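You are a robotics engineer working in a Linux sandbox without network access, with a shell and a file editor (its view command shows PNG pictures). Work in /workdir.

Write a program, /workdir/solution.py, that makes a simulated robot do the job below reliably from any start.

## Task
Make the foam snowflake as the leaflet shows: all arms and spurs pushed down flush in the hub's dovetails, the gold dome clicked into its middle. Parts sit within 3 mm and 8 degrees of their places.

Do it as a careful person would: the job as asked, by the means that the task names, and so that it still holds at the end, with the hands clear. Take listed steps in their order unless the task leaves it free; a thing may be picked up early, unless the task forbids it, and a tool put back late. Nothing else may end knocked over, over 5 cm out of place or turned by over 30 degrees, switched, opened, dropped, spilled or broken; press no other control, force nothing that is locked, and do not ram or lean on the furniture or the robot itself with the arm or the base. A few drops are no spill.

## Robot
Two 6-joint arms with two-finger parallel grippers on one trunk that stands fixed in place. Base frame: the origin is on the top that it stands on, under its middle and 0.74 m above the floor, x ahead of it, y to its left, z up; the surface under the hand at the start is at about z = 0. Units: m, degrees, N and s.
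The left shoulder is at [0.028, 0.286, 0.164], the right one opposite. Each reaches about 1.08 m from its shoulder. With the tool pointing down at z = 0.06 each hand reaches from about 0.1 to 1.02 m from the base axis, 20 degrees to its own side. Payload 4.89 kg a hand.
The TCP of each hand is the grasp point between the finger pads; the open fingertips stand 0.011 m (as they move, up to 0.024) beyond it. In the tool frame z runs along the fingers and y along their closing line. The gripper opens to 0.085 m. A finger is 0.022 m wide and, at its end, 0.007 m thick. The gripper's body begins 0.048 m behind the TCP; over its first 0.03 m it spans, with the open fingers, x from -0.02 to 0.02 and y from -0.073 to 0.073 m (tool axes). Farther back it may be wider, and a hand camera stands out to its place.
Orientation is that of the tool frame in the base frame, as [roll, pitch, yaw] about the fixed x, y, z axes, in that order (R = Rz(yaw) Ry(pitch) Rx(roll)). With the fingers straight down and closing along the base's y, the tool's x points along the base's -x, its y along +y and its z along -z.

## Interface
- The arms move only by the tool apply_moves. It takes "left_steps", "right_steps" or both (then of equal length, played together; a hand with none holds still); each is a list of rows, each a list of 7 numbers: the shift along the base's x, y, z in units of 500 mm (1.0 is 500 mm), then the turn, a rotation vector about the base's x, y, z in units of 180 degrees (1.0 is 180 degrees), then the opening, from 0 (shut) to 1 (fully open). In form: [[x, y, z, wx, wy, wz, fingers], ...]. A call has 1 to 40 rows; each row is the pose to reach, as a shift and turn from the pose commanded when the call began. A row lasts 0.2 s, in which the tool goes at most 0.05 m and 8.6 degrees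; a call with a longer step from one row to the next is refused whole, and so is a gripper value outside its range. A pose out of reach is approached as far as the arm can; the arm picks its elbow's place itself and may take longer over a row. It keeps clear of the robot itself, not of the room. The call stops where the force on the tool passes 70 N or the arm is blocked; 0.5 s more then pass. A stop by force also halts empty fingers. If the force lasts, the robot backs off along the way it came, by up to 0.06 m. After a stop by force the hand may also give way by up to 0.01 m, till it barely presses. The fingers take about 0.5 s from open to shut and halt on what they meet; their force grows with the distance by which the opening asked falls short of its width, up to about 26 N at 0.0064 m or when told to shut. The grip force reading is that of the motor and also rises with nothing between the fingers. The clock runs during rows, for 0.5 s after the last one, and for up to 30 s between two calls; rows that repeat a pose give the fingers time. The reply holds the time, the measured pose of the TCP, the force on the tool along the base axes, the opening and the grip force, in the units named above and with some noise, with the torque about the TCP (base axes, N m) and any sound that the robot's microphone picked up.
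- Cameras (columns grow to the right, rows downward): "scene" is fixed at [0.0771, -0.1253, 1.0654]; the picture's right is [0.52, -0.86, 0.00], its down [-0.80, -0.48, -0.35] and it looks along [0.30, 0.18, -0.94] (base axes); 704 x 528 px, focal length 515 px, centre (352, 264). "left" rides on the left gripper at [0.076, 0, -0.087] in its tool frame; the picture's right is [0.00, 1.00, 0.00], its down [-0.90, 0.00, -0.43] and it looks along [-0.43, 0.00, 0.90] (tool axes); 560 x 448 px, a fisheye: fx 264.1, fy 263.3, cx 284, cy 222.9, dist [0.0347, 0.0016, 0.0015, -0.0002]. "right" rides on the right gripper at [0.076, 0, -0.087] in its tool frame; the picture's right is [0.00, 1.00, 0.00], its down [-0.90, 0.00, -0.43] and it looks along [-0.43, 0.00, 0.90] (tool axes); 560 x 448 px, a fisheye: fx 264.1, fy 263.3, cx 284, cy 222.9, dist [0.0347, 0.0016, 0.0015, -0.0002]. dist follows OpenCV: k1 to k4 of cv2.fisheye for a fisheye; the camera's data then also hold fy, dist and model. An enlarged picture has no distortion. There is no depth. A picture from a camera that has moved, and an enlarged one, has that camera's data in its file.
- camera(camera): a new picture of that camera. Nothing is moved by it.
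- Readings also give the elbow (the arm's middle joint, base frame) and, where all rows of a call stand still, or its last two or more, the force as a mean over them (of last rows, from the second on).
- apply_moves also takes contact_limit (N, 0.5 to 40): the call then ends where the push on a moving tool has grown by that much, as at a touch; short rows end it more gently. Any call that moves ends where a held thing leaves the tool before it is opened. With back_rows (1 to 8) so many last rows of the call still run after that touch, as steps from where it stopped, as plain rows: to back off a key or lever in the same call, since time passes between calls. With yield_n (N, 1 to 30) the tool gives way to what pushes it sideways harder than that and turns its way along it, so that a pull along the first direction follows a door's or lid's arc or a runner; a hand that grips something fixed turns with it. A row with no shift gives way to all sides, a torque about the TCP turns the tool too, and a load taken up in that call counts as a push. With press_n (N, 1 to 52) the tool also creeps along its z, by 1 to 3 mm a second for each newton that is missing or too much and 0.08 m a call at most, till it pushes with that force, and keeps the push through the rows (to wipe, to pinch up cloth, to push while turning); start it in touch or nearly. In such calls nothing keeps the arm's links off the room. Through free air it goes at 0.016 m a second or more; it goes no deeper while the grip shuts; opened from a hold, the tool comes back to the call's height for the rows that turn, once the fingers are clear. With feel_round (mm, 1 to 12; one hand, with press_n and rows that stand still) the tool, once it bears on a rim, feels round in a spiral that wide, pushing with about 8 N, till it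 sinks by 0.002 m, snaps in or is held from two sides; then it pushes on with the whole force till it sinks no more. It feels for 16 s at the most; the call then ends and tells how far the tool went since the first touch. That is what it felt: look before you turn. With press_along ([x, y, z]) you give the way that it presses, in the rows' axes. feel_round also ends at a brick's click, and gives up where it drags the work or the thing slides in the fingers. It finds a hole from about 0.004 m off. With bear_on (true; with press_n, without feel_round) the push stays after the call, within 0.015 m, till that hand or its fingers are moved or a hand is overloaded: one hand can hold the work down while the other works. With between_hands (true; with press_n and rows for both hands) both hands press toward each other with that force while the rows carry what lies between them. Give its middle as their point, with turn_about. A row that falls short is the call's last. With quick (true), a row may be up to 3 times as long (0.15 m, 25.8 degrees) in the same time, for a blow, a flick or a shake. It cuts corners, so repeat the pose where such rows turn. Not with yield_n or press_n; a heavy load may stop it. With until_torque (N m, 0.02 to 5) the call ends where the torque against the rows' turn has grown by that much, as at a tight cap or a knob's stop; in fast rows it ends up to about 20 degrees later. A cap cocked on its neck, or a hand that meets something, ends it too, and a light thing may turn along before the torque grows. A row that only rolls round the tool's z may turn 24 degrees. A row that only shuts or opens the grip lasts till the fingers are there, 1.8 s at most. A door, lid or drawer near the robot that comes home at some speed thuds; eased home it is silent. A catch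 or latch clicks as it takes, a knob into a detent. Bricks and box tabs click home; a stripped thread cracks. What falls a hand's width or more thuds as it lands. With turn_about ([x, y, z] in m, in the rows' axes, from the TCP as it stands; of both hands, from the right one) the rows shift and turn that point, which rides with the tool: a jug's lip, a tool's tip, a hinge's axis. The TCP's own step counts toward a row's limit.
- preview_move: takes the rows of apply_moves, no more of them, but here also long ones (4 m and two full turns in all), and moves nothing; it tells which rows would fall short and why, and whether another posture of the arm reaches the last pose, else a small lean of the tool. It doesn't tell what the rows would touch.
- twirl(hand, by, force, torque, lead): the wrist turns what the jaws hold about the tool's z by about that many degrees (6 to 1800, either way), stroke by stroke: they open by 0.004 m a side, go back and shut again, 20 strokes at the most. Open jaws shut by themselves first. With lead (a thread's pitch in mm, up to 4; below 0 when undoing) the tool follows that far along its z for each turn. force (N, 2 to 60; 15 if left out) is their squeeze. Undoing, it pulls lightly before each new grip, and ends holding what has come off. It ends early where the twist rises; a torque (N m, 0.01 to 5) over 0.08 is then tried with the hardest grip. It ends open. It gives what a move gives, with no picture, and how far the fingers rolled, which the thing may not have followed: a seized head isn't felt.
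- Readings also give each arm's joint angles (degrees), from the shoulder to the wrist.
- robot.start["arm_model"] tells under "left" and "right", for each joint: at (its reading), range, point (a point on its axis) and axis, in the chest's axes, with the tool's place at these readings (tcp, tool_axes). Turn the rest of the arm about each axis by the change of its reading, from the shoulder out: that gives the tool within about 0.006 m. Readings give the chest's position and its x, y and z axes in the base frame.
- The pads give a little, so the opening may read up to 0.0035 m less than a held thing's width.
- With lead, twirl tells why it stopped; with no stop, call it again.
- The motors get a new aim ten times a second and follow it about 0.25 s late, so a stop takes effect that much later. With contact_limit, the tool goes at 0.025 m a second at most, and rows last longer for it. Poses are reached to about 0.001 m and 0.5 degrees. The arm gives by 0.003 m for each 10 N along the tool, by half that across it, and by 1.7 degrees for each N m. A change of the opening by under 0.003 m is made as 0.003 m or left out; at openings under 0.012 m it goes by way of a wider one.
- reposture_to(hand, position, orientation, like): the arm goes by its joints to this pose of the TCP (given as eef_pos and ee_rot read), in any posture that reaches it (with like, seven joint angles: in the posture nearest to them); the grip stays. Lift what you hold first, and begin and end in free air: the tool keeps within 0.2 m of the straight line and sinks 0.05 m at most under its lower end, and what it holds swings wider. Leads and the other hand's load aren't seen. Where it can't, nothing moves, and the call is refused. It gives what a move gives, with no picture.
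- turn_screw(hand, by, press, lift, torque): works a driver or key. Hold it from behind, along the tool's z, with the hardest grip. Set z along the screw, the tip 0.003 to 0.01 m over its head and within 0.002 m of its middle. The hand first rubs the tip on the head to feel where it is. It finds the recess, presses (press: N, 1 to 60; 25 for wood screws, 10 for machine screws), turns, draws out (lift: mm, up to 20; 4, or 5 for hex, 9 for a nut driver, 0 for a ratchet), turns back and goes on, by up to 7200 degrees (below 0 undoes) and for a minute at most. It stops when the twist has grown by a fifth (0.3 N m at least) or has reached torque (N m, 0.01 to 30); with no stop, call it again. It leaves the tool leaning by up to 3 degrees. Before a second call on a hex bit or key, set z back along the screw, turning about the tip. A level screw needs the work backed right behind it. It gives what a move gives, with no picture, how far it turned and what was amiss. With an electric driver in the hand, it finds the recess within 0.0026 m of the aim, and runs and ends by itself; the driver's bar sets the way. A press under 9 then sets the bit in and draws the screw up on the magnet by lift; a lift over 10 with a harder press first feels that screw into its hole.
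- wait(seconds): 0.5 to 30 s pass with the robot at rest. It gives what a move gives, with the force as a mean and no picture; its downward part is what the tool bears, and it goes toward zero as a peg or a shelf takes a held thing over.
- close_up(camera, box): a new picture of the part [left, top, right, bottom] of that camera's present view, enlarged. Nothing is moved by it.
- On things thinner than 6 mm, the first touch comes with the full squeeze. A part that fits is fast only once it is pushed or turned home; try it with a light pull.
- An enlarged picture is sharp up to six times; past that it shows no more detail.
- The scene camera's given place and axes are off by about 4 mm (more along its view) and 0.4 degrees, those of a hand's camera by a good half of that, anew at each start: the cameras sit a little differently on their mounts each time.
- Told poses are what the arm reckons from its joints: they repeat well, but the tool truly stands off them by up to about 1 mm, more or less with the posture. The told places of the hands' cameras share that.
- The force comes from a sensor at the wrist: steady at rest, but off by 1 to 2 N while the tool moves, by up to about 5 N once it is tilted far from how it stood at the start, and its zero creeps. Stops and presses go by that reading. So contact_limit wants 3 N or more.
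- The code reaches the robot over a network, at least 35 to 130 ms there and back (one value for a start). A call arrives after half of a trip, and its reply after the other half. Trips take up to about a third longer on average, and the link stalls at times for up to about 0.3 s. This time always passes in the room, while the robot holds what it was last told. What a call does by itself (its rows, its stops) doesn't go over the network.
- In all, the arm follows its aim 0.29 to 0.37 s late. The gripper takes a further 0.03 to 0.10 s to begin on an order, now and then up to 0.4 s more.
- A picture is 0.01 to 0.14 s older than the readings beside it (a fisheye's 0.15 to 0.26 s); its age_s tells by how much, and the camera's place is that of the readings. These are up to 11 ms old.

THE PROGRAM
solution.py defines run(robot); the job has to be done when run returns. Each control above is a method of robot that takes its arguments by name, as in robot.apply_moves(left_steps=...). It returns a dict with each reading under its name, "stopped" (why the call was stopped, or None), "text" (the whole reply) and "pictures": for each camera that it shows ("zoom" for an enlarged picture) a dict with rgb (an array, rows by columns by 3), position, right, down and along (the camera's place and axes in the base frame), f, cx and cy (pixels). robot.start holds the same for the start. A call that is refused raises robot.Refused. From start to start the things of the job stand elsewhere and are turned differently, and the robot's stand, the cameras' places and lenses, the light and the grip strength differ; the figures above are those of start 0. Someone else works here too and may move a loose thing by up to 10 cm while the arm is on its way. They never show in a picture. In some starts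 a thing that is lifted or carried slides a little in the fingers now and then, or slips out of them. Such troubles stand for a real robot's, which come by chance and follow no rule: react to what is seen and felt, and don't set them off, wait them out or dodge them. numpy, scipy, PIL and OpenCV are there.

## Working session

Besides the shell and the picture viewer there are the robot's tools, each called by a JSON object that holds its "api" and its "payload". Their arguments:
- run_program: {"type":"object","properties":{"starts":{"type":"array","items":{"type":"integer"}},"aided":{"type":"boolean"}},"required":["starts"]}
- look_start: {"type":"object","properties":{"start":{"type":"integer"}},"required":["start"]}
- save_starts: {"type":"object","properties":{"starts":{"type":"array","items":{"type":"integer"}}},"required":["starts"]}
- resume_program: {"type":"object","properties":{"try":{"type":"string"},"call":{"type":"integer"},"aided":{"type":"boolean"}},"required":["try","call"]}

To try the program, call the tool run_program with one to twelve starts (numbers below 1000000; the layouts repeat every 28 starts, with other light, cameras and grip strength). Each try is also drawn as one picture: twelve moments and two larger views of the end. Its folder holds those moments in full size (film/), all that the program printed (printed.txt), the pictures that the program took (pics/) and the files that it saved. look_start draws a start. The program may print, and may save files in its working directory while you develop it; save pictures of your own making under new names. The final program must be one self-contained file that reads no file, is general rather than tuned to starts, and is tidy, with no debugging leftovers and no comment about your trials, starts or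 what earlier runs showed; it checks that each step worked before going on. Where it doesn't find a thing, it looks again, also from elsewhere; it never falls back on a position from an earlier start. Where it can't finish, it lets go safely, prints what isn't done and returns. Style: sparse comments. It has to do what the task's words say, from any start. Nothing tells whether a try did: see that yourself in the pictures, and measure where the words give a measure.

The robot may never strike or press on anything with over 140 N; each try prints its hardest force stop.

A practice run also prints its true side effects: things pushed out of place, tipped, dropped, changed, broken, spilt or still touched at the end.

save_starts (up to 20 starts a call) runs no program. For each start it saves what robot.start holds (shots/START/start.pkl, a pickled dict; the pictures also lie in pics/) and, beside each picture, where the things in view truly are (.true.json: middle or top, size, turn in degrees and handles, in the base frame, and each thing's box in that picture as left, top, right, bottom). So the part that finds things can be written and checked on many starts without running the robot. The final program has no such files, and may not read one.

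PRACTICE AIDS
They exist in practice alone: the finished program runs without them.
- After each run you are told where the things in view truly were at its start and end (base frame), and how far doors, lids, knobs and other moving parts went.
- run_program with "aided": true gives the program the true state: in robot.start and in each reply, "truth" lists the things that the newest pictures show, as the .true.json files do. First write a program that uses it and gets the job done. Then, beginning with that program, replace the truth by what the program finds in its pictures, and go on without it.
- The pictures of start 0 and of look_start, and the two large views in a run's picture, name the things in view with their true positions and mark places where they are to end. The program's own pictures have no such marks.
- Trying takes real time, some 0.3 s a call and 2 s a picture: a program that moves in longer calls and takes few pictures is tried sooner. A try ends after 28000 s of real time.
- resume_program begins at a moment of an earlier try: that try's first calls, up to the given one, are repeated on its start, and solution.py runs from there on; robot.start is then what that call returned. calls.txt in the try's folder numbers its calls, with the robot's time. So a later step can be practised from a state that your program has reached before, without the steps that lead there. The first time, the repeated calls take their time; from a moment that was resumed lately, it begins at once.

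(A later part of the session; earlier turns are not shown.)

```bash
cd /workdir; df -h . | tail -1; du -sh runs/014_start22; ls runs/014_start22/pics | sed -n '1,8p'; ls runs/014_start22/pics | wc -l; ls runs/014_start22/p*.pkl | wc -l; grep -v "   pic" runs/014_start22/log.txt | grep -B2 -A4 "stopped" | cut -c1-190 | head -42; grep -n "identify spur" runs/014_start22/log.txt | tail -2
```

```text
/dev/vda        252G  2.2G   79G   3% /
181M	runs/014_start22
000_left.json
000_left.png
000_right.json
000_right.png
000_scene.json
000_scene.png
006_right.json
006_right.png
286
140
 121    seat 8 [0.08 0.22 0.74] rpy [1.23 3.1  0.21] 0.94
 123    mv r [347.9 -71.6  86. ] err [-0.14  0.1   0.23  0.    0.2  -0.  ] F [-0.6 -0.2 -0.5] gap 0.0 
 128    mv r [348.  -71.7  54.4] err [ -0.18   0.24 -12.17  -0.1    0.2    0.  ] F [-2.3 -0.3  6.2] gap 0.0 stopped in row 22 (right hand): the force on the tool changed by as much as was as
 129    mv r [347.5 -71.4  94.7] err [-0.17 -0.34  1.53  0.1  -0.3   0.  ] F [-1.   0.4 -0.9] gap 0.0 
 131    mv r [347.5 -71.2  94.6] err [ 0.01 -0.44  1.63  0.1  -0.3   0.  ] F [-1.   0.  -0.6] gap 50.5 
 131    hub [376.43 -21.03  21.96] rpy [-0.02  0.01  0.11] 0.89
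 131    seat 8 [0.17 0.22 0.27] rpy [0.27 2.81 0.14] 0.89
--
 341    error [-0.26  0.09  0.65 -0.06 -0.1  -0.1 ]
 344    mv l [311.6 -57.6  53.8] err [ 0.18 -0.23 -0.61  0.16  0.31  0.18] F [-0.2  0.2  0.2] gap 10.0 
 346    mv l [311.9 -57.8  39. ] err [ 0.41  0.07 -2.9   0.06  0.01  0.28] F [-0.1  0.   0.4] gap 10.0 stopped in row 9 (left hand): the force on the tool changed by as much as was asked; th
 346    load [-0.25 -0.07 -0.11] rpy [-0.04 -1.25 -0.19] 0.78
 346    hub [378.08 -19.02  21.55] rpy [-0.21  0.03  0.02] 0.86
 346    in [-0.55  0.22  2.16] rpy [-0.13 -1.29 -0.46]
 348    mv l [311.9 -57.8  38.9] err [-0.  -0.   0.1  0.   0.   0. ] F [-0.2  0.3  0.2] gap 25.5 
--
 350    seat 7 [-0.54  0.07  1.78] rpy [-0.06  0.84 -0.23] 0.94
 351    mv l [327.5 -47.6  85.7] err [ 0.15 -0.49  0.48  0.   -0.2  -0.  ] F [-0.4 -0.5 -0.5] gap 0.0 
 356    mv l [327.2 -47.5  51.9] err [-0.06 -0.72 -9.72  0.   -0.1  -0.  ] F [-0.6  0.3  4.5] gap 0.0 stopped in row 23 (left hand): the force on the tool changed by as much as was asked; th
 357    mv l [328.3 -48.9  94.8] err [ 0.2   1.04  1.38 -0.1  -0.1  -0.  ] F [-0.5 -0.2 -0.6] gap 0.0 
 359    mv l [328.3 -48.9  94.7] err [ 0.2   1.04  1.48  0.   -0.1  -0.  ] F [-0.3 -0.3 -0.7] gap 50.0 
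 359    hub [377.88 -18.79  21.94] rpy [-0.23  0.15 -1.35] 0.91
 359    seat 7 [-0.14  0.26  0.63] rpy [-0.01  0.38  1.67] 0.93
--
 419    error [-0.13  0.    0.33  0.04  0.    0.  ]
 421    mv r [374.9 -96.2  54. ] err [ 0.7   0.08 -0.15 -0.11 -0.33 -0.26] F [-1.4  0.1 -0.7] gap 10.0 
 424    mv r [374.7 -96.4  38.9] err [ 0.51 -0.1  -2.15 -0.11 -0.33 -0.26] F [-0.8  0.   0. ] gap 10.0 stopped in row 8 (right hand): the force on the tool changed by as much as was asked; t
 424    load [-0.02  0.09 -0.46] rpy [-0.06  0.99  0.02] 0.84
 424    hub [376.38 -20.9   21.77] rpy [-0.04  0.06 -1.23] 0.86
 424    in [-0.6  -0.04  1.13] rpy [0.08 0.65 0.27]
 426    mv r [374.7 -96.4  38.8] err [ 0.  -0.   0.1  0.   0.   0. ] F [-1.  -0.1 -0.3] gap 25.5 
--
 454    error [-0.2  -0.07  0.51 -0.02 -0.19 -0.06]
 457    mv l [445.4  17.4  52.5] err [ 0.16 -0.34  0.6   0.29 -0.26  0.19] F [-0.2 -0.2  0. ] gap 10.0 
 459    mv l [445.5  17.4  38.9] err [ 0.09 -0.37 -2.9   0.29 -0.26  0.19] F [-0.1 -0.2  1. ] gap 10.0 stopped in row 9 (left hand): the force on the tool changed by as much as was asked; th
 459    load [-1.03 -0.36  0.68] rpy [-0.07 -0.1   0.04] 0.62
 459    hub [378.35 -18.38  21.59] rpy [-0.09 -0.07 -1.34] 0.85
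 459    in [-1.17 -0.71  3.15] rpy [-0.31 -0.38 -0.16]
 461    mv l [445.5  17.4  38.9] err [0. 0. 0. 0. 0. 0.] F [-0.2 -0.1  0. ] gap 25.5 
--
 463    seat 1 [-0.81 -0.22  2.24] rpy [ 0.02  0.97 -0.53] 0.92
 465    mv l [429.4   9.3  86.7] err [-0.17 -0.3  -0.47  0.    0.1  -0.  ] F [ 0.3  0.1 -0.5] gap 0.0 
243: 223 identify spur [236.34  93.5   28.  ] 0.98 [235.98  94.52  22.  ] rpy [  0.     0.   121.98]
261: 230 identify spur [492.51 124.85  28.  ] 0.94 [493.36 124.62  22.  ] rpy [  0.     0.   130.44]
```

```bash
cd /workdir; grep -A1 "   pic" runs/014_start22/log.txt | grep -v "^--" | paste - - | awk '($1>=336 && $1<=351) || ($1>=450 && $1<=464)' | cut -c1-130; grep -A12 "^ 3[34][0-9] PLAN" runs/014_start22/log.txt | head -0;  grep "  load" runs/014_start22/log.txt | awk '$1>330' | cut -c1-80 | head -12; cat runs/014_start22/pics/006_right.json | head -c 600
```

```text
 339    pic 87 l (560, 560)	 339    load [-0.6  -0.76  1.65] rpy [-0.21 -0.33  0.03] 0.82
 341    pic 88 l (560, 560)	 341    load [-0.08  0.41  0.63] rpy [-0.03 -0.14 -0.08] 0.90
 346    pic 89 l (560, 560)	 346    load [-0.25 -0.07 -0.11] rpy [-0.04 -1.25 -0.19] 0.78
 350    pic 90 l (560, 560)	 350    hub [377.88 -19.15  21.7 ] rpy [-0.2   0.07  0.02] 0.86
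 453    pic 103 l (560, 560)	 453    load [-0.25  0.39  1.64] rpy [-0.17  0.18 -0.07] 0.85
 454    pic 104 l (560, 560)	 454    load [-0.21  0.1   0.68] rpy [ 0.01 -0.18 -0.08] 0.84
 459    pic 105 l (560, 560)	 459    load [-1.03 -0.36  0.68] rpy [-0.07 -0.1   0.04] 0.62
 463    pic 106 l (560, 560)	 463    hub [378.22 -18.42  21.8 ] rpy [-0.09 -0.18 -1.36] 0.89
 339    load [-0.6  -0.76  1.65] rpy [-0.21 -0.33  0.03] 0.82
 341    load [-0.08  0.41  0.63] rpy [-0.03 -0.14 -0.08] 0.90
 346    load [-0.25 -0.07 -0.11] rpy [-0.04 -1.25 -0.19] 0.78
 383    load [0.27 0.94 1.75] rpy [0.26 0.28 0.17] 0.82
 384    load [-0.22  0.05 -0.03] rpy [ 0.04  0.14 -0.02] 0.83
 389    load [-0.39 -0.06 -0.33] rpy [ 0.05  0.8  -0.05] 0.79
 417    load [ 0.08 -0.15  1.4 ] rpy [-0.27 -0.07  0.09] 0.89
 419    load [-0.09  0.05  0.27] rpy [ 0.05 -0.01  0.02] 0.92
 424    load [-0.02  0.09 -0.46] rpy [-0.06  0.99  0.02] 0.84
 453    load [-0.25  0.39  1.64] rpy [-0.17  0.18 -0.07] 0.85
 454    load [-0.21  0.1   0.68] rpy [ 0.01 -0.18 -0.08] 0.84
 459    load [-1.03 -0.36  0.68] rpy [-0.07 -0.1   0.04] 0.62
{"position": [0.2841, -0.0104, 0.3274], "right": [-0.0013, 1.0, -0.005], "down": [0.9033, 0.0033, 0.4291], "along": [0.4291, -0.0041, -0.9033], "f": 264.1, "cx": 284.0, "cy": 222.9, "fy": 263.3, "dist": [0.0347, 0.0016, 0.0015, -0.0002], "model": "fisheye", "age_s": 0.237}
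```

```bash
cd /workdir && wc -l src/*.py && cat src/a_geom.py src/b_view.py
```

```text
  266 src/a_geom.py
  228 src/b_view.py
  181 src/c_hand.py
  103 src/d_world.py
  197 src/e_plan.py
  492 src/f_job.py
 1467 total
"""Assembles the foam snowflake: spurs, then arms, then the dome, guided by the hand cameras."""
import copy
import functools
import itertools
from dataclasses import dataclass

import cv2
import numpy as np
from scipy.spatial.transform import Rotation

MM = 0.001
THICK = 20 * MM
BOARD = 12 * MM
HUB_RIM = 55.5 * MM
FLAKE_RADIUS = 142 * MM
FULL_OPENING = 85 * MM


# ---------------------------------------------------------------- poses (4x4 matrices)

def pose(rot=None, pos=(0, 0, 0)):
    m = np.eye(4)
    if rot is not None:
        m[:3, :3] = rot
    m[:3, 3] = pos
    return m


def shift(x=0.0, y=0.0, z=0.0):
    return pose(None, (x, y, z))


def turn(axis, degrees):
    return pose(Rotation.from_euler(axis, degrees, degrees=True).as_matrix())


def twist(v):
    return pose(Rotation.from_rotvec(v[3:]).as_matrix(), v[:3])


def untwist(m):
    return np.r_[m[:3, 3], Rotation.from_matrix(m[:3, :3]).as_rotvec()]


def inv(m):
    return pose(m[:3, :3].T, -m[:3, :3].T @ m[:3, 3])


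def apply(m, pts):
    return np.asarray(pts) @ m[:3, :3].T + m[:3, 3]


def unit(v):
    return v / (np.linalg.norm(v, axis=-1, keepdims=True) + 1e-12)


def heading(m):
    return np.degrees(np.arctan2(m[1, 0], m[0, 0]))


def tilt(m):
    return np.degrees(np.arccos(np.clip(m[2, 2], -1, 1)))


def level(x, y, z, yaw):
    return shift(x, y, z) @ turn("z", yaw)


def moved_to(m, point):
    return pose(m[:3, :3], point)


def gap_between(a, b):
    """Distance (m) and angle (degrees) between two poses."""
    d = untwist(inv(a) @ b)
    return np.linalg.norm(d[:3]), np.degrees(np.linalg.norm(d[3:]))


def spread(shift_mm, turn_deg):
    """Standard deviations of a pose along and about its own axes."""
    return np.r_[np.broadcast_to(shift_mm, 3) * MM, np.radians(np.broadcast_to(turn_deg, 3))]


# ---------------------------------------------------------------- shapes

class Box:
    """A box between two corners (mm), with points on its surface."""

    def __init__(self, a, b, spacing=20):
        self.lo, self.hi = np.minimum(a, b) * MM, np.maximum(a, b) * MM
        counts = np.ceil(np.abs(np.subtract(a, b)) / spacing).astype(int) + 1
        grid = np.stack(np.meshgrid(*map(np.linspace, self.lo, self.hi, counts)), -1).reshape(-1, 3)
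        self.hull = grid[self.distance(grid) > -1e-9]

    def distance(self, pts):
        return np.maximum(self.lo - pts, pts - self.hi).max(-1)


class Prism:
    """A flat part: an outline (mm) extruded about z = 0. `cap` is the outline of its faces where bevelled."""
    CELL = 0.2 * MM
    BEVEL = 1.5 * MM

    def __init__(self, outline, cap=None, hole=None):
        self.half = THICK / 2
        self.scale = np.ones(3)
        self.slope = 0.0 if cap is None else MM / self.BEVEL
        self.outline = np.array(outline, float) * MM
        rings = [(self.outline, self.outline if cap is None else np.array(cap, float) * MM)]
        if hole is not None:
            rings.append((np.array(hole, float)[::-1] * MM,) * 2)
        self.lo = np.r_[self.outline.min(0), -self.half]
        self.hi = np.r_[self.outline.max(0), self.half]
        self.middle = (self.lo + self.hi) / 2
        self._make_field([ring for ring, _ in rings])
        self._make_edges(rings)
        self.hull = np.r_[[[*p, z] for p in self.outline for z in self.lo[2:] * [1, -1]], self.points[::4]]

    def _make_field(self, rings):
        self.origin = self.lo[:2] - 30 * MM
        size = np.ceil((self.hi[:2] + 30 * MM - self.origin) / self.CELL).astype(int)
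        mask = np.zeros(size[::-1], np.uint8)
        cv2.fillPoly(mask, [np.round((r - self.origin) / self.CELL * 16).astype(np.int32) for r in rings], 1, shift=4)
        inner = cv2.distanceTransform(mask, cv2.DIST_L2, 5)
        self.field = (cv2.distanceTransform(1 - mask, cv2.DIST_L2, 5) - np.maximum(inner - 1, 0)) * self.CELL

    def _make_edges(self, rings):
        rows = []

        def add(a, b, face1, face2):
            length = np.linalg.norm(b - a)
            if length > 1.5 * MM:
                count = max(1, int((length - MM) / (1.3 * MM)))
                for s in 0.5 * MM + (np.arange(count) + 0.5) / count * (length - MM):
                    rows.append([a + (b - a) * s / length, (b - a) / length, face1, face2])

        for ring, cap in rings:
            along = unit(np.roll(ring, -1, 0) - ring)
            side = np.c_[along[:, 1], -along[:, 0], np.zeros(len(ring))]
            inset = np.linalg.norm(cap - ring, axis=1) > 0
            for i in range(len(ring)):
                j = (i + 1) % len(ring)
                for up in (-1, 1):
                    top, face = np.array([0, 0, up]), side[i]
                    if inset[i] and inset[j]:
                        face = unit(side[i] * self.BEVEL + top * (side[i, :2] @ (ring[i] - cap[i])))
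                        z = up * (self.half - self.BEVEL)
                        add(np.r_[ring[i], z], np.r_[ring[j], z], face, side[i])
                    add(np.r_[cap[i], up * self.half], np.r_[cap[j], up * self.half], top, face)
                z = self.half - self.BEVEL * inset[i]
                add(np.r_[ring[i], -z], np.r_[ring[i], z], side[i], side[i - 1])
        self.points, self.tangents, self.face1, self.face2 = np.array(rows, float).transpose(1, 0, 2)

    def distance(self, pts):
        """Signed distance from the surface, valid up to 30 mm."""
        pts = pts / self.scale
        cell = np.rint((pts[..., :2] - self.origin) / self.CELL).astype(int)
        flat = self.field[np.clip(cell[..., 1], 0, self.field.shape[0] - 1),
                          np.clip(cell[..., 0], 0, self.field.shape[1] - 1)]
        over = np.abs(pts[..., 2]) - self.half
        return np.maximum(flat + self.slope * (pts[..., 0] < 0) * np.clip(over + self.BEVEL, 0, self.BEVEL), over)

    def edges(self, eye, faint=False):
        """Edge points and tangents that face a camera at `eye`; the bevels' creases count as faint."""
        sight = unit(eye - self.points)
        one, two = (sight * self.face1).sum(1), (sight * self.face2).sum(1)
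        low, sharp = np.minimum(one, two), (self.face1 * self.face2).sum(1) < (0.85 if faint else 0.3)
        keep = (np.maximum(one, two) > 0.03) & ((low < 0) | (sharp & (low > 0.03)))
        return self.points[keep], self.tangents[keep]

    def squashed(self, ratio):
        """The same part, narrowed by a grip."""
        other = copy.copy(self)
        other.scale = np.array([1, ratio, 1])
        other.points, other.tangents = self.points * other.scale, unit(self.tangents * other.scale)
        other.face1, other.face2 = unit(self.face1 / other.scale), unit(self.face2 / other.scale)
        return other


class Dome:
    """The centre dome, with its origin where the peg meets the body."""
    RADIUS, SKIRT, CAP, PEG_RADIUS, PEG = np.array([21.5, 9.7, 12.3, 8.5, 10]) * MM

    def __init__(self):
        rise = np.radians(np.linspace(0, 88, 30))
        body = [(self.RADIUS, 0), *zip(self.RADIUS * np.cos(rise), self.SKIRT + self.CAP * np.sin(rise))]
        peg = [(self.PEG_RADIUS, 0), (self.PEG_RADIUS, MM - self.PEG), (self.PEG_RADIUS - MM, -self.PEG)]
        around = np.radians(np.arange(0, 360, 3))
        self.clouds = [np.array([[r * np.cos(a), r * np.sin(a), z] for r, z in profile for a in around])
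                       for profile in (body, peg)]
        self.hull = np.concatenate(self.clouds)[::7]
        self.lo, self.hi = self.hull.min(0), self.hull.max(0)
        self.middle = np.array([0, 0, 8 * MM])

    def distance(self, pts):
        r, z = np.linalg.norm(pts[..., :2], axis=-1), pts[..., 2]
        body = np.maximum(np.hypot(r, np.maximum(z - self.SKIRT, 0) * self.RADIUS / self.CAP) - self.RADIUS, -z)
        return np.minimum(body, np.maximum(r - self.PEG_RADIUS, np.abs(z) - self.PEG))

    def edges(self, eye, faint=False):
        """Points and tangents of the outline seen from `eye`."""
        sight = unit(self.middle - eye)
        across = np.linalg.svd(sight[None])[2][1:]
        points, tangents = [], []
        for cloud in self.clouds:
            flat = (cloud - eye) @ across.T / ((cloud - eye) @ sight)[:, None]
            ring = cloud[cv2.convexHull(np.float32(flat * 1000), returnPoints=False)[:, 0]]
            for a, b in zip(ring, np.roll(ring, -1, 0)):
                count = max(1, int(np.linalg.norm(np.cross(b - a, sight)) / MM))
                points += [a + (b - a) * (i + 0.5) / count for i in range(count)]
                tangents += [unit(b - a)] * count
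        return np.array(points), np.array(tangents)


def hides(shape, at, pts, eye):
    """Which of the points does the shape, at pose `at`, hide from the eye?"""
    back = inv(at)
    start = apply(back, pts)
    ray = unit(apply(back, eye) - start) + 1e-9
    a, b = (shape.lo - start) / ray, (shape.hi - start) / ray
    near, far = np.maximum(np.minimum(a, b).max(1), 0.5 * MM), np.maximum(a, b).min(1)
    hit = far > near
    steps = near[hit, None] + (far - near)[hit, None] * np.linspace(0.02, 0.98, 20)
    hit[hit] = (shape.distance(start[hit, None] + ray[hit, None] * steps[..., None]) < -0.1 * MM).any(1)
    return hit


def distances(pts, obstacles):
    """Each point's distance from the nearest of the (shape, pose) pairs."""
    return np.min([shape.distance(apply(inv(at), pts)) for shape, at in obstacles], axis=0)


def mirrored(half):
    """A counter-clockwise outline from its upper half, given from tail to tip."""
    return [(x, -y) for x, y in half] + list(half[-2::-1])


def dovetailed(end, neck, body):
    """A part whose bevelled tail has these half widths at its end and its neck."""
    return Prism(mirrored([(-14, end), (0, neck)] + body),
                 mirrored([(-13, end - 1.03 - (end - neck) / 14), (0, neck - 1.03)] + body))


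def twig(root, centre):
    """A round-ended branch of an arm's outline."""
    arc = np.radians(52 + np.linspace(90, -90, 7))
    return [root[0], *(centre + 4.5 * np.c_[np.cos(arc), np.sin(arc)]).tolist(), root[1]]


def hub_shape():
    outline = []
    for k in range(12):
        floor, mouth = (9.39, 6.2) if k % 2 else (5.86, 3.85)
        tooth = [(55.5, -mouth), (41.55, -floor), (41.55, floor), (55.5, mouth), (55.5, 55.5 * np.tan(np.pi / 12))]
        outline += list(np.array(tooth) @ turn("z", 30 * k)[:2, :2].T)
    return Prism(outline, hole=[10.29 * turn("z", 60 * k)[:2, 0] for k in range(6)])


# Arms and spurs have their origin between the shoulders and x towards the tip.
SHAPES = {
    "hub": hub_shape(),
    "dome": Dome(),
    "spur": dovetailed(5.5, 3.45, [(0, 6), (12, 8), (24, 8), (40, 0)]),
    "arm": dovetailed(9, 5.8, [(0, 9), *twig([(34.35, 8.07), (45.55, 7.77)], (50.75, 22.35)),
                               *twig([(57.8, 7.44), (69, 7.14)], (69.3, 15.2)), (74, 7), (86, 0)]),
}


# ---------------------------------------------------------------- pictures and model fitting

class View:
    """A picture with its camera; `mount` corrects the camera's told pose."""

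    def __init__(self, pic, mount=np.eye(4), blockers=()):
        self.pic = pic
        self.rgb = np.ascontiguousarray(pic["rgb"][..., :3])
        self.size = np.array(self.rgb.shape[1::-1])
        axes = Rotation.from_matrix(np.column_stack([pic["right"], pic["down"], pic["along"]])).as_matrix()
        self.at = pose(axes, pic["position"]) @ mount
        self.eye = self.at[:3, 3]
        self.focal = np.array([pic["f"], pic.get("fy", pic["f"])])
        self.centre = np.array([pic["cx"], pic["cy"]]) - 0.5
        self.fisheye = pic.get("model") == "fisheye"
        self.blockers = list(blockers)
        self._smooth = {}

    def project(self, pts):
        p = (np.asarray(pts) - self.eye) @ self.at[:3, :3]
        if not self.fisheye:
            return p[..., :2] / np.maximum(p[..., 2:], 1e-3) * self.focal + self.centre
        r = np.linalg.norm(p[..., :2], axis=-1, keepdims=True) + 1e-12
        angle = np.arctan2(r, p[..., 2:])
        bent = angle * np.polyval([*self.pic["dist"][::-1], 1], angle ** 2)
        return p[..., :2] / r * bent * self.focal + self.centre

    def inside(self, uv, margin=3):
        framed = ((uv >= margin) & (uv <= self.size - 1 - margin)).all(-1)
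        return framed & (np.linalg.norm((uv - self.centre) / self.focal, axis=-1) < 1.08)

    def pixels_per_m(self, point):
        return self.focal[0] / np.linalg.norm(point - self.eye)

    def smooth(self, sigma):
        if sigma not in self._smooth:
            self._smooth[sigma] = cv2.GaussianBlur(self.rgb.astype(np.float32), (0, 0), sigma)
        return self._smooth[sigma]

    def sample(self, uv, sigma=0.8):
        uv = np.asarray(uv, np.float32)
        return cv2.remap(self.smooth(sigma), uv[..., 0], uv[..., 1], cv2.INTER_LINEAR, borderMode=cv2.BORDER_REPLICATE)

    def visible_edges(self, shape, at, others=(), every=1, faint=False):
        pts, tangents = (a[::every] for a in shape.edges(apply(inv(at), self.eye), faint))
        world = apply(at, pts)
        keep = self.inside(self.project(world))
        for other in [(shape, at), *others, *self.blockers]:
            keep[keep] = ~hides(*other, world[keep], self.eye)
        return pts[keep], tangents[keep]

    def project_edges(self, at, pts, tangents):
        uv = self.project(apply(at, pts))
        return uv, unit(self.project(apply(at, pts + tangents * 0.2 * MM)) - uv)

    def find_edges(self, at, pts, tangents, reach):
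        """Looks across each model edge for colour steps: pixels, normals, and each step's offset and strength."""
        uv, along = self.project_edges(at, pts, tangents)
        normal = np.c_[-along[:, 1], along[:, 0]]
        step = max(1.0, reach / 12)
        offsets = np.arange(-np.ceil(reach / step) - 2, np.ceil(reach / step) + 3) * step
        line = uv[:, None] + normal[:, None] * offsets[:, None]
        sigma = 0.8 if step < 1.5 else 1.6
        rails = [self.sample(line + along[:, None] * side * 2 * step, sigma) for side in (-1, 0, 1)]
        profile = sum(rails) / 3
        slope = np.linalg.norm(profile[:, 2:] - profile[:, :-2], axis=2)
        across = np.linalg.norm(rails[2] - rails[0], axis=2)[:, 2:-2] / 2
        gain = 130 / (profile[:, 2:-2].mean(2) + 40)
        before, peak, after = slope[:, :-2], slope[:, 1:-1], slope[:, 2:]
        strength = np.where((peak > before) & (peak >= after) & (across < 0.6 * peak), peak, 0)
        fine = 0.5 * (after - before) / np.maximum(2 * peak - before - after, 1e-6)
        return uv, normal, offsets[2:-2] + np.clip(fine, -0.5, 0.5) * step, np.clip((strength - 3) * gain / 26, 0, 1)


def match_edges(offset, weight, expected, width):
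    """For each edge point the best colour step near its expected offset, with a robust weight."""
    merit = weight / (1 + ((offset - expected[:, None]) / width) ** 2) ** 2
    best = merit.argmax(1)
    rows = np.arange(len(best))
    return offset[rows, best], merit[rows, best]


def fit(view, shape, at, reaches, prior=None, others=()):
    """Moves a shape until its edges meet the picture's. `reaches` are search distances in mm, coarse to fine,
    `prior` is a pose with its spread. Returns the pose and the share of its edges that were found."""
    anchor, sigma = prior or (at, spread(30, 40))
    scale = view.pixels_per_m(apply(at, shape.middle))
    for reach in reaches:
        pts, tangents = view.visible_edges(shape, at, others, 2 if reach > 1 else 1, faint=reach < 2)
        if len(pts) < 15:
            return at, 0.0
        reach = max(reach * MM * scale, 2.5)
        uv, normal, offset, weight = view.find_edges(at, pts, tangents, reach)

        def moved(m):
            return ((view.project(apply(m, pts)) - uv) * normal).sum(1)

        jac = np.column_stack([moved(at @ twist(d)) for d in np.eye(6) * 1e-5]) / 1e-5
        for width in reach * np.array([1, 0.7, 0.5, 0.35, 0.35]):
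            now = moved(at)
            found, merit = match_edges(offset, weight, now, width)
            w = merit / (0.5 * width + 1) ** 2
            lhs = jac.T @ (jac * w[:, None]) + np.diag(sigma ** -2.0)
            rhs = jac.T @ (w * (found - now)) - untwist(inv(anchor) @ at) / sigma ** 2
            at = at @ twist(np.linalg.solve(lhs, rhs))
    return at, support(view, shape, at, others)


def support(view, shape, at, others=()):
    """The share of a shape's visible edges that the picture shows."""
    pts, tangents = view.visible_edges(shape, at, others)
    if len(pts) < 20:
        return 0.0
    _, _, offset, weight = view.find_edges(at, pts, tangents, 3)
    return float((np.minimum(weight * 4, 1) * (np.abs(offset) < 1.3)).max(1).mean())


# ---------------------------------------------------------------- finding things

# The logarithm of blue over red.
BLUENESS = {"spur": (0.33, 2), "arm": (-0.25, 0.3), "dome": (-9, -0.85)}


def edge_bins(view, shape, at, scale, every):
    """A shape's edge points in the picture shrunk by `scale`, and which of eight directions they run in."""
    uv, along = view.project_edges(at, *view.visible_edges(shape, at, every=every))
    return np.int32((uv + 0.5) * scale), np.rint(np.arctan2(along[:, 1], along[:, 0]) * 8 / np.pi).astype(int) % 8


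def edge_maps(view, scale, known):
    """Edge strength for each direction, without the edges of known things."""
    small = cv2.resize(view.rgb, None, fx=scale, fy=scale, interpolation=cv2.INTER_AREA)
    small = cv2.GaussianBlur(np.log(small.astype(np.float32) + 20), (0, 0), 0.7)
    gy, gx = np.gradient(small, axis=(0, 1))
    slopes = [np.linalg.norm(gy * np.cos(a) - gx * np.sin(a), axis=2) for a in np.arange(8) * np.pi / 8]
    maps = [np.float32(np.clip((slopes[k] - 1.5 * slopes[k - 4] - 0.01) / 0.07, 0, 1)) for k in range(8)]
    for thing in known:
        for cell, k in zip(*edge_bins(view, *thing, scale, 1)):
            for near in (k - 1, k, k - 7):
                cv2.circle(maps[near], cell.tolist(), 2, 0, -1)
    return [cv2.GaussianBlur(cv2.dilate(m, None), (0, 0), 1) for m in maps]


def search(view, shape, guesses, reach, count, known=()):
    """Slides each guessed pose level by up to `reach` mm to where it meets most edges; returns the best ones."""
    middle = apply(guesses[0], shape.middle)
    per_mm = view.pixels_per_m(middle) * MM
    scale = min(1.0, 1 / per_mm)
    r = int(reach * per_mm * scale)
    maps = [np.pad(m, r) for m in edge_maps(view, scale, known)]
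    found = []
    for at in guesses:
        cells, bins = edge_bins(view, shape, at, scale, 3)
        if len(cells) < 15:
            continue
        total = sum(maps[k][v:v + 2 * r + 1, u:u + 2 * r + 1] for k, (u, v) in zip(bins, cells))
        best = np.array(np.unravel_index(total.argmax(), total.shape))[::-1]
        probes = view.project(apply(at, shape.middle) + np.diag([MM, MM, 0]))
        slide = np.linalg.solve((probes[:2] - probes[2]).T, (best - r) / scale) * MM
        found.append((total.max() / (len(cells) + 3), shift(*slide) @ at))
    return sorted(found, key=lambda item: -item[0])[:count]


class TopView:
    """A wide picture redrawn as seen from above, in log colours."""
    CELL = 1.5 * MM

    def __init__(self, view, known=()):
        span = np.arange(-0.36, 0.36, self.CELL)
        self.grid = np.stack(np.meshgrid(view.eye[0] + span, view.eye[1] + span, [28 * MM]), -1)[:, :, 0]
        uv = view.project(self.grid)
        self.colour = np.log(view.sample(uv) + 8)
        cover = np.zeros(view.rgb.shape[:2], np.uint8)
        for shape, at in [*known, *view.blockers]:
            cv2.fillConvexPoly(cover, cv2.convexHull(np.int32(view.project(apply(at, shape.hull)))), 1)
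        cover = cv2.remap(cv2.dilate(cover, None, iterations=2), np.float32(uv), None, cv2.INTER_NEAREST)
        self.free = view.inside(uv) & (cover == 0)

    def disc(self, radius):
        return cv2.getStructuringElement(cv2.MORPH_ELLIPSE, (2 * int(radius / self.CELL) + 1,) * 2)

    def bright_discs(self, count=3):
        """Where something as large as the hub stands out white from a dark ground."""
        white = self.colour.min(2)
        inner, ring = np.float32(self.disc(38 * MM)), np.float32(self.disc(80 * MM))
        cv2.circle(ring, (len(ring) // 2,) * 2, int(60 * MM / self.CELL), 0, -1)
        contrast = (cv2.filter2D(white, -1, inner / inner.sum()) - cv2.filter2D(white, -1, ring / ring.sum())) * self.free
        peaks = (contrast == cv2.dilate(contrast, self.disc(30 * MM))) & (contrast > 0.2)
        return self.grid[peaks][np.argsort(-contrast[peaks])[:count]]

    def blobs(self):
        """Patches with the colour and size of a part, as (kind, place)."""
        bright = cv2.morphologyEx(self.colour[..., 2], cv2.MORPH_TOPHAT, self.disc(24 * MM)) > 0.18
        blueness = self.colour[..., 2] - self.colour[..., 0]
        for kind, least, most in (("spur", 200, 3000), ("arm", 500, 8000), ("dome", 400, 3500)):
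            low, high = BLUENESS[kind]
            mask = self.free & (blueness > low) & (blueness < high) & (bright | (kind == "dome"))
            count, labels = cv2.connectedComponents(cv2.morphologyEx(np.uint8(mask), cv2.MORPH_OPEN, np.ones((3, 3))))
            areas = np.bincount(labels.ravel()) * (self.CELL / MM) ** 2
            for label in range(1, count):
                if least < areas[label] < most:
                    yield kind, self.grid[labels == label].mean(0)


def colour_fits(view, kind, at):
    """Has the picture this part's colour where the part would be?"""
    shape = SHAPES[kind]
    inner = apply(at, shape.middle + 0.6 * (shape.hull - shape.middle))
    inner = inner[shape.distance(apply(inv(at), inner)) < 0]
    for blocker in view.blockers:
        inner = inner[~hides(*blocker, inner, view.eye)]
    if len(inner) == 0:
        return False
    red, _, blue = np.log(view.sample(view.project(inner)[None])[0] + 8).T
    return BLUENESS[kind][0] < np.median(blue - red) < BLUENESS[kind][1]


def ways_to_lie(kind, spot, leaning):
    """Poses that a part with its middle at the spot may have: upright ones, or all others."""
    if kind == "dome":
        turns = itertools.product(range(0, 360, 30), (37, 90, 160), [0]) if leaning else [(0, 0, 0)]
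    elif leaning:
        turns = itertools.product(range(0, 360, 15), (0, -22, 22), (0, -25, 25, 90))
    else:
        turns = itertools.product(range(0, 360, 10), [0], [0])
    return [shift(*spot) @ turn("ZYX", angles) @ shift(*-SHAPES[kind].middle) for angles in turns]
```

```bash
cd /workdir && cat src/c_hand.py src/d_world.py
```

```text
# ---------------------------------------------------------------- the arms

class Setback(Exception):
    """A step did not work out, and the scene has to be looked at again."""


def fingertip(opening):
    """How far the fingertips stand beyond the TCP."""
    return (np.sqrt(57.15 ** 2 - (opening / MM / 2 - 5.5) ** 2) - 32.56) * MM


@functools.lru_cache(maxsize=None)
def finger_boxes(opening_mm):
    tip, face = fingertip(opening_mm * MM) / MM, opening_mm / 2
    return [Box((-width, side * face, tip - start), (width, side * (face + thickness), tip - end), spacing)
            for side in (-1, 1)
            for width, thickness, start, end, spacing in
            ((11, 7, 0, 37, 4), (7.5, 13, 7, 37, 4), (11, 19, 32, 48, 8), (14, 33, 46, 75, 11))]


PALM = Box((-20, -73, -56), (20, 73, -100))
HOUSING = [Box((-20, -73, -48), (20, 73, -100)), Box((-40, -40, -90), (40, 40, -185)), Box((-58, -25, -86), (103, 25, -135))]
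HOUSING_POINTS = np.concatenate([box.hull for box in HOUSING])


@functools.lru_cache(maxsize=None)
def finger_points(opening_mm):
    return np.concatenate([box.hull for box in finger_boxes(opening_mm)])


class Hand:
    """One arm with its gripper and camera."""
    TOOL_LENGTH, WRIST_LENGTH, WRIST_OFFSET = 0.242, 0.1, 0.134
    ROLL_LIMIT = np.radians(164)

    def __init__(self, robot, name, readings):
        self.robot, self.name, self.readings = robot, name, readings
        self.side = 1 if name == "left" else -1
        self.base = np.array([0.06, 0.42 * self.side, 0])
        self.aim = self.at
        self.opening = FULL_OPENING
        self.mount = np.eye(4)
        self.calibrated = False
        self.load = None
        self.heard = ""
        self.wide = self.wide_from = None

    @property
    def at(self):
        rot = Rotation.from_euler("xyz", self.readings[self.name + "_ee_rot"], degrees=True)
        return pose(rot.as_matrix(), self.readings[self.name + "_eef_pos"])

    @property
    def gap(self):
        return self.readings[self.name + "_finger_gap"]

    @property
    def force(self):
        return np.array(self.readings[self.name + "_wrist_force"])

    def wrist_axes(self, wrist, along):
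        """The axis of the arm's pitch joints, and that of the wrist's middle joint."""
        x, y, _ = wrist - self.base
        swing = np.arctan2(y, x) + self.side * np.arcsin(min(self.WRIST_OFFSET / np.hypot(x, y), 1))
        across = np.array([-np.sin(swing), np.cos(swing), 0])
        return across, unit(np.cross(along, across))

    def posture(self, at):
        """A tool pose as the wrist's bearing and reach, the TCP's height, the tool's lean in x and y, and its roll."""
        out, along = at[:3, 0], at[:3, 2]
        wrist = at[:3, 3] - self.TOOL_LENGTH * along
        back = -self.wrist_axes(wrist, along)[1]
        x, y, _ = wrist - self.base
        return np.array([np.arctan2(y, x), np.hypot(x, y), at[2, 3], along[0], along[1],
                         np.arctan2(np.cross(back, out) @ along, back @ out)])

    def tool_pose(self, posture):
        bearing, reach, height, lean_x, lean_y, roll = posture
        along = np.array([lean_x, lean_y, -np.sqrt(1 - lean_x ** 2 - lean_y ** 2)])
        wrist = self.base + reach * np.array([np.cos(bearing), np.sin(bearing), 0])
        back = -self.wrist_axes(wrist, along)[1]
        out = back * np.cos(roll) + np.cross(along, back) * np.sin(roll)
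        return pose(np.column_stack([out, np.cross(along, out), along]), [*(wrist + self.TOOL_LENGTH * along)[:2], height])

    def wrist_points(self, at):
        wrist = at[:3, 3] - self.TOOL_LENGTH * at[:3, 2]
        across, ahead = self.wrist_axes(wrist, at[:3, 2])
        knee = wrist - self.WRIST_LENGTH * ahead
        return np.array([wrist, wrist + 0.03 * ahead, knee, knee + self.side * self.WRIST_OFFSET * across])

    def reaches(self, at):
        if at[2, 2] > -0.5:
            return False
        _, reach, _, _, _, roll = self.posture(at)
        from_other = np.linalg.norm((at[:3, 3] - self.base * [1, -1, 1])[:2])
        return 0.245 < reach < 0.85 and from_other > 0.3 and abs(roll) < self.ROLL_LIMIT

    def sweep(self, start, goal):
        """Poses from start to goal that keep away from the arm's base and from the end of its roll."""
        a, b = self.posture(start), self.posture(goal)
        count = max(gap_between(start, goal)[0] / 0.04, (np.linalg.norm((b - a)[3:]) + abs(b[0] - a[0])) / 0.14)
        return [self.tool_pose(p) for p in np.linspace(a, b, int(count) + 2)[1:-1]] + [goal]

    def offsets(self, path):
        """The poses as shifts and turns from the commanded one, in the units of the robot's rows."""
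        here, spin, rows = self.aim, np.zeros(3), []
        for at in path:
            short = Rotation.from_matrix(at[:3, :3] @ here[:3, :3].T).as_rotvec() / np.pi
            spin = min(short, short - 2 * unit(short), key=lambda v: np.linalg.norm(v - spin))
            rows.append(np.r_[(at[:3, 3] - here[:3, 3]) / 0.5, spin])
        return rows

    def steps(self, rows):
        return {self.name + "_steps": [[*map(float, row), float(self.opening / FULL_OPENING)] for row in rows]}

    def can_follow(self, path):
        path = path[::-1][::len(path) // 40 + 1][::-1]
        try:
            reply = self.robot.preview_move(**self.steps(self.offsets(path)))
        except self.robot.Refused as why:
            log("preview refused", why)  #D
            return False
        if "every row is in reach" not in reply["text"]: log("preview", self.name, reply["text"][:400])  #D
        return "every row is in reach" in reply["text"]

    def follow(self, path, opening=None, step=48 * MM, rest=1, limit=None):
        """Goes through the poses, until the push has grown by `limit`. Returns why it was stopped, or None."""
        if opening is not None:
            self.opening = opening
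        rows = [np.zeros(6)]
        for end in self.offsets(path):
            change = end - rows[-1]
            count = max(np.linalg.norm(change[:3]) * 0.5 / step, np.linalg.norm(change[3:]) * 180 / 8.4)
            rows += list(np.linspace(rows[-1], end, int(count) + 2)[1:])
        rows = rows[1:] + rows[-1:] * rest
        if len(rows) > 40 or max(np.linalg.norm(row[3:]) for row in rows) > 0.95:
            if len(path) == 1:
                path = [self.aim @ twist(untwist(inv(self.aim) @ path[0]) / 2), path[0]]
            half = len(path) // 2
            return self.follow(path[:half], None, step, 0, limit) or self.follow(path[half:], None, step, rest, limit)
        reply = self.robot.apply_moves(**self.steps(rows), **({"contact_limit": limit} if limit else {}))
        self.readings.update(reply)
        self.aim = self.at if reply["stopped"] else path[-1]
        self.heard += " ".join(line for line in reply["text"].splitlines() if line.startswith("heard"))
        logmove(self, path[-1], reply)  #D
        return reply["stopped"]

    def go(self, path, opening=None, rest=1):
        """A move through free air, after which the commanded pose lies within half a motor step of the measured one."""
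        stopped = self.follow(path, opening, rest=rest)
        at, half_step = self.at, spread(0.55, 0.5)
        lag = np.r_[self.aim[:3, 3] - at[:3, 3], untwist(self.aim @ inv(at))[3:]]
        lag = twist(np.clip(lag, -half_step, half_step))
        self.aim = pose(lag[:3, :3] @ at[:3, :3], at[:3, 3] + lag[:3, 3])
        distance, angle = gap_between(at, path[-1])
        if stopped or distance > 15 * MM or angle > 5:
            raise Setback(stopped or "the arm fell short")

    def grip(self, opening):
        self.follow([self.aim], opening, rest=3)

    def view(self, pic):
        boxes = [*finger_boxes(max(round(self.gap / MM) - 2, 0)), PALM]
        keep(self, pic)  #D
        return View(pic, self.mount, [(box, self.at) for box in boxes])

    def picture(self):
        self.wide, self.wide_from = self.robot.camera(camera=self.name)["pictures"][self.name], self.at
        return self.view(self.wide)

    def close_up(self, points):
        """An enlarged picture that shows these points."""
        if self.wide is None:
            self.picture()
        wide = View(self.wide, self.mount)
        uv = wide.project(apply(self.wide_from @ inv(self.at), points))
        lo = np.clip(uv.min(0) - 8, 0, wide.size - 40)
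        hi = np.clip(uv.max(0) + 8, lo + 40, wide.size)
        return self.view(self.robot.close_up(camera=self.name, box=[int(v) for v in (*lo, *hi)])["pictures"]["zoom"])


# ---------------------------------------------------------------- what is where

FLIP = turn("y", 180)
DOME_SLOT = 12
SLOTS = {"spur": range(0, 12, 2), "arm": range(1, 12, 2), "dome": [DOME_SLOT]}

# The kit's fixed parts, from the point of the table under the hub.
TABLE = Box((-900, -1500, -50), (1500, 1500, 0), 1000)
KIT_BOARD = Box((-158, -410, 0), (362, 410, 12), 100)
DOME_HOLDER = Box((112, -222, 12), (156, -178, 22), 10)
LEAFLET, LEAFLET_AT = Box((0, -212, 0), (20, 212, 330)), shift(0.161, 0, BOARD) @ turn("y", 36)
WALL = Box((400, -1500, 0), (900, 1500, 1000), 1000)


def kind_of(slot):
    return next(kind for kind, slots in SLOTS.items() if slot in slots)


def in_hub(slot):
    """A seated part's pose in the hub's frame."""
    return shift(z=THICK / 2) if slot == DOME_SLOT else turn("z", 30 * slot) @ shift(HUB_RIM + 0.6 * MM)


@dataclass(eq=False)
class Part:
    kind: str
    at: np.ndarray
    moves: int = 0

    @property
    def shape(self):
        return SHAPES[self.kind]

    @property
    def middle(self):
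        return apply(self.at, self.shape.middle)

    @property
    def on_side(self):
        return self.kind != "dome" and abs(self.at[2, 1]) > abs(self.at[2, 2])


class World:
    def __init__(self):
        self.kit = self.hub = None
        self.seated = set()
        self.loose = []

    def seat(self, slot):
        return self.hub @ in_hub(slot)

    def free_slots(self, kind):
        return [slot for slot in SLOTS[kind] if slot not in self.seated]

    def next_kind(self):
        return next((kind for kind in SLOTS if self.free_slots(kind)), None)

    def leaflet(self):
        return [] if self.kit is None else [(LEAFLET, self.kit @ LEAFLET_AT)]

    def fixtures(self):
        kit = [] if self.kit is None else [(box, self.kit) for box in (KIT_BOARD, DOME_HOLDER, WALL)]
        return [(TABLE, np.eye(4)), *kit, *self.leaflet()]

    def placed(self, without=None):
        return [(SHAPES[kind_of(slot)], self.seat(slot)) for slot in self.seated if slot != without]

    def things(self, without=None):
        """The hub and all parts, apart from one loose part."""
        hub = [] if self.hub is None else [(SHAPES["hub"], self.hub)]
        return hub + self.placed() + [(part.shape, part.at) for part in self.loose if part is not without]

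    def near(self, point, radius, without=None):
        return [(shape, at) for shape, at in self.things(without) if np.linalg.norm(at[:3, 3] - point) < radius + 0.09]

    def room(self, hand, at, opening, without=None):
        """The least room round the hand at this pose, less what its bulkier parts should keep."""
        obstacles = self.fixtures() + self.near(at[:3, 3], 0.2, without)
        fingers = apply(at, finger_points(round(opening / MM)))
        return min(distances(fingers, obstacles).min(),
                   distances(fingers, self.leaflet() or obstacles).min() - 3 * MM,
                   distances(apply(at, HOUSING_POINTS), obstacles).min() - 7 * MM,
                   distances(hand.wrist_points(at), self.fixtures()).min() - 85 * MM)

    def over_board(self, pts, margin):
        local = apply(inv(self.kit), pts)[:, :2]
        return ((local > KIT_BOARD.lo[:2] + margin) & (local < KIT_BOARD.hi[:2] - margin)).all(1)

    def height_over_ground(self, shape, at):
        pts = apply(at, shape.hull)
        return (pts[:, 2] - BOARD * self.over_board(pts, 2 * MM)).min()

    def settled(self, kind, at, eye):
        """A seen pose, put face up and, if it lies level, moved along the line of sight onto the ground."""
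        if kind != "dome" and (at[2, 1] if abs(at[2, 1]) > abs(at[2, 2]) else at[2, 2]) < 0:
            at = at @ turn("x", 180)
        flat, sight = level(*at[:3, 3], heading(at)), at[:3, 3] - eye
        height = self.height_over_ground(SHAPES[kind], flat)
        if tilt(at) < 3 and abs(height) < (14 if kind == "dome" else 4) * MM:
            return shift(*(-sight * height / sight[2])) @ flat
        return at
```

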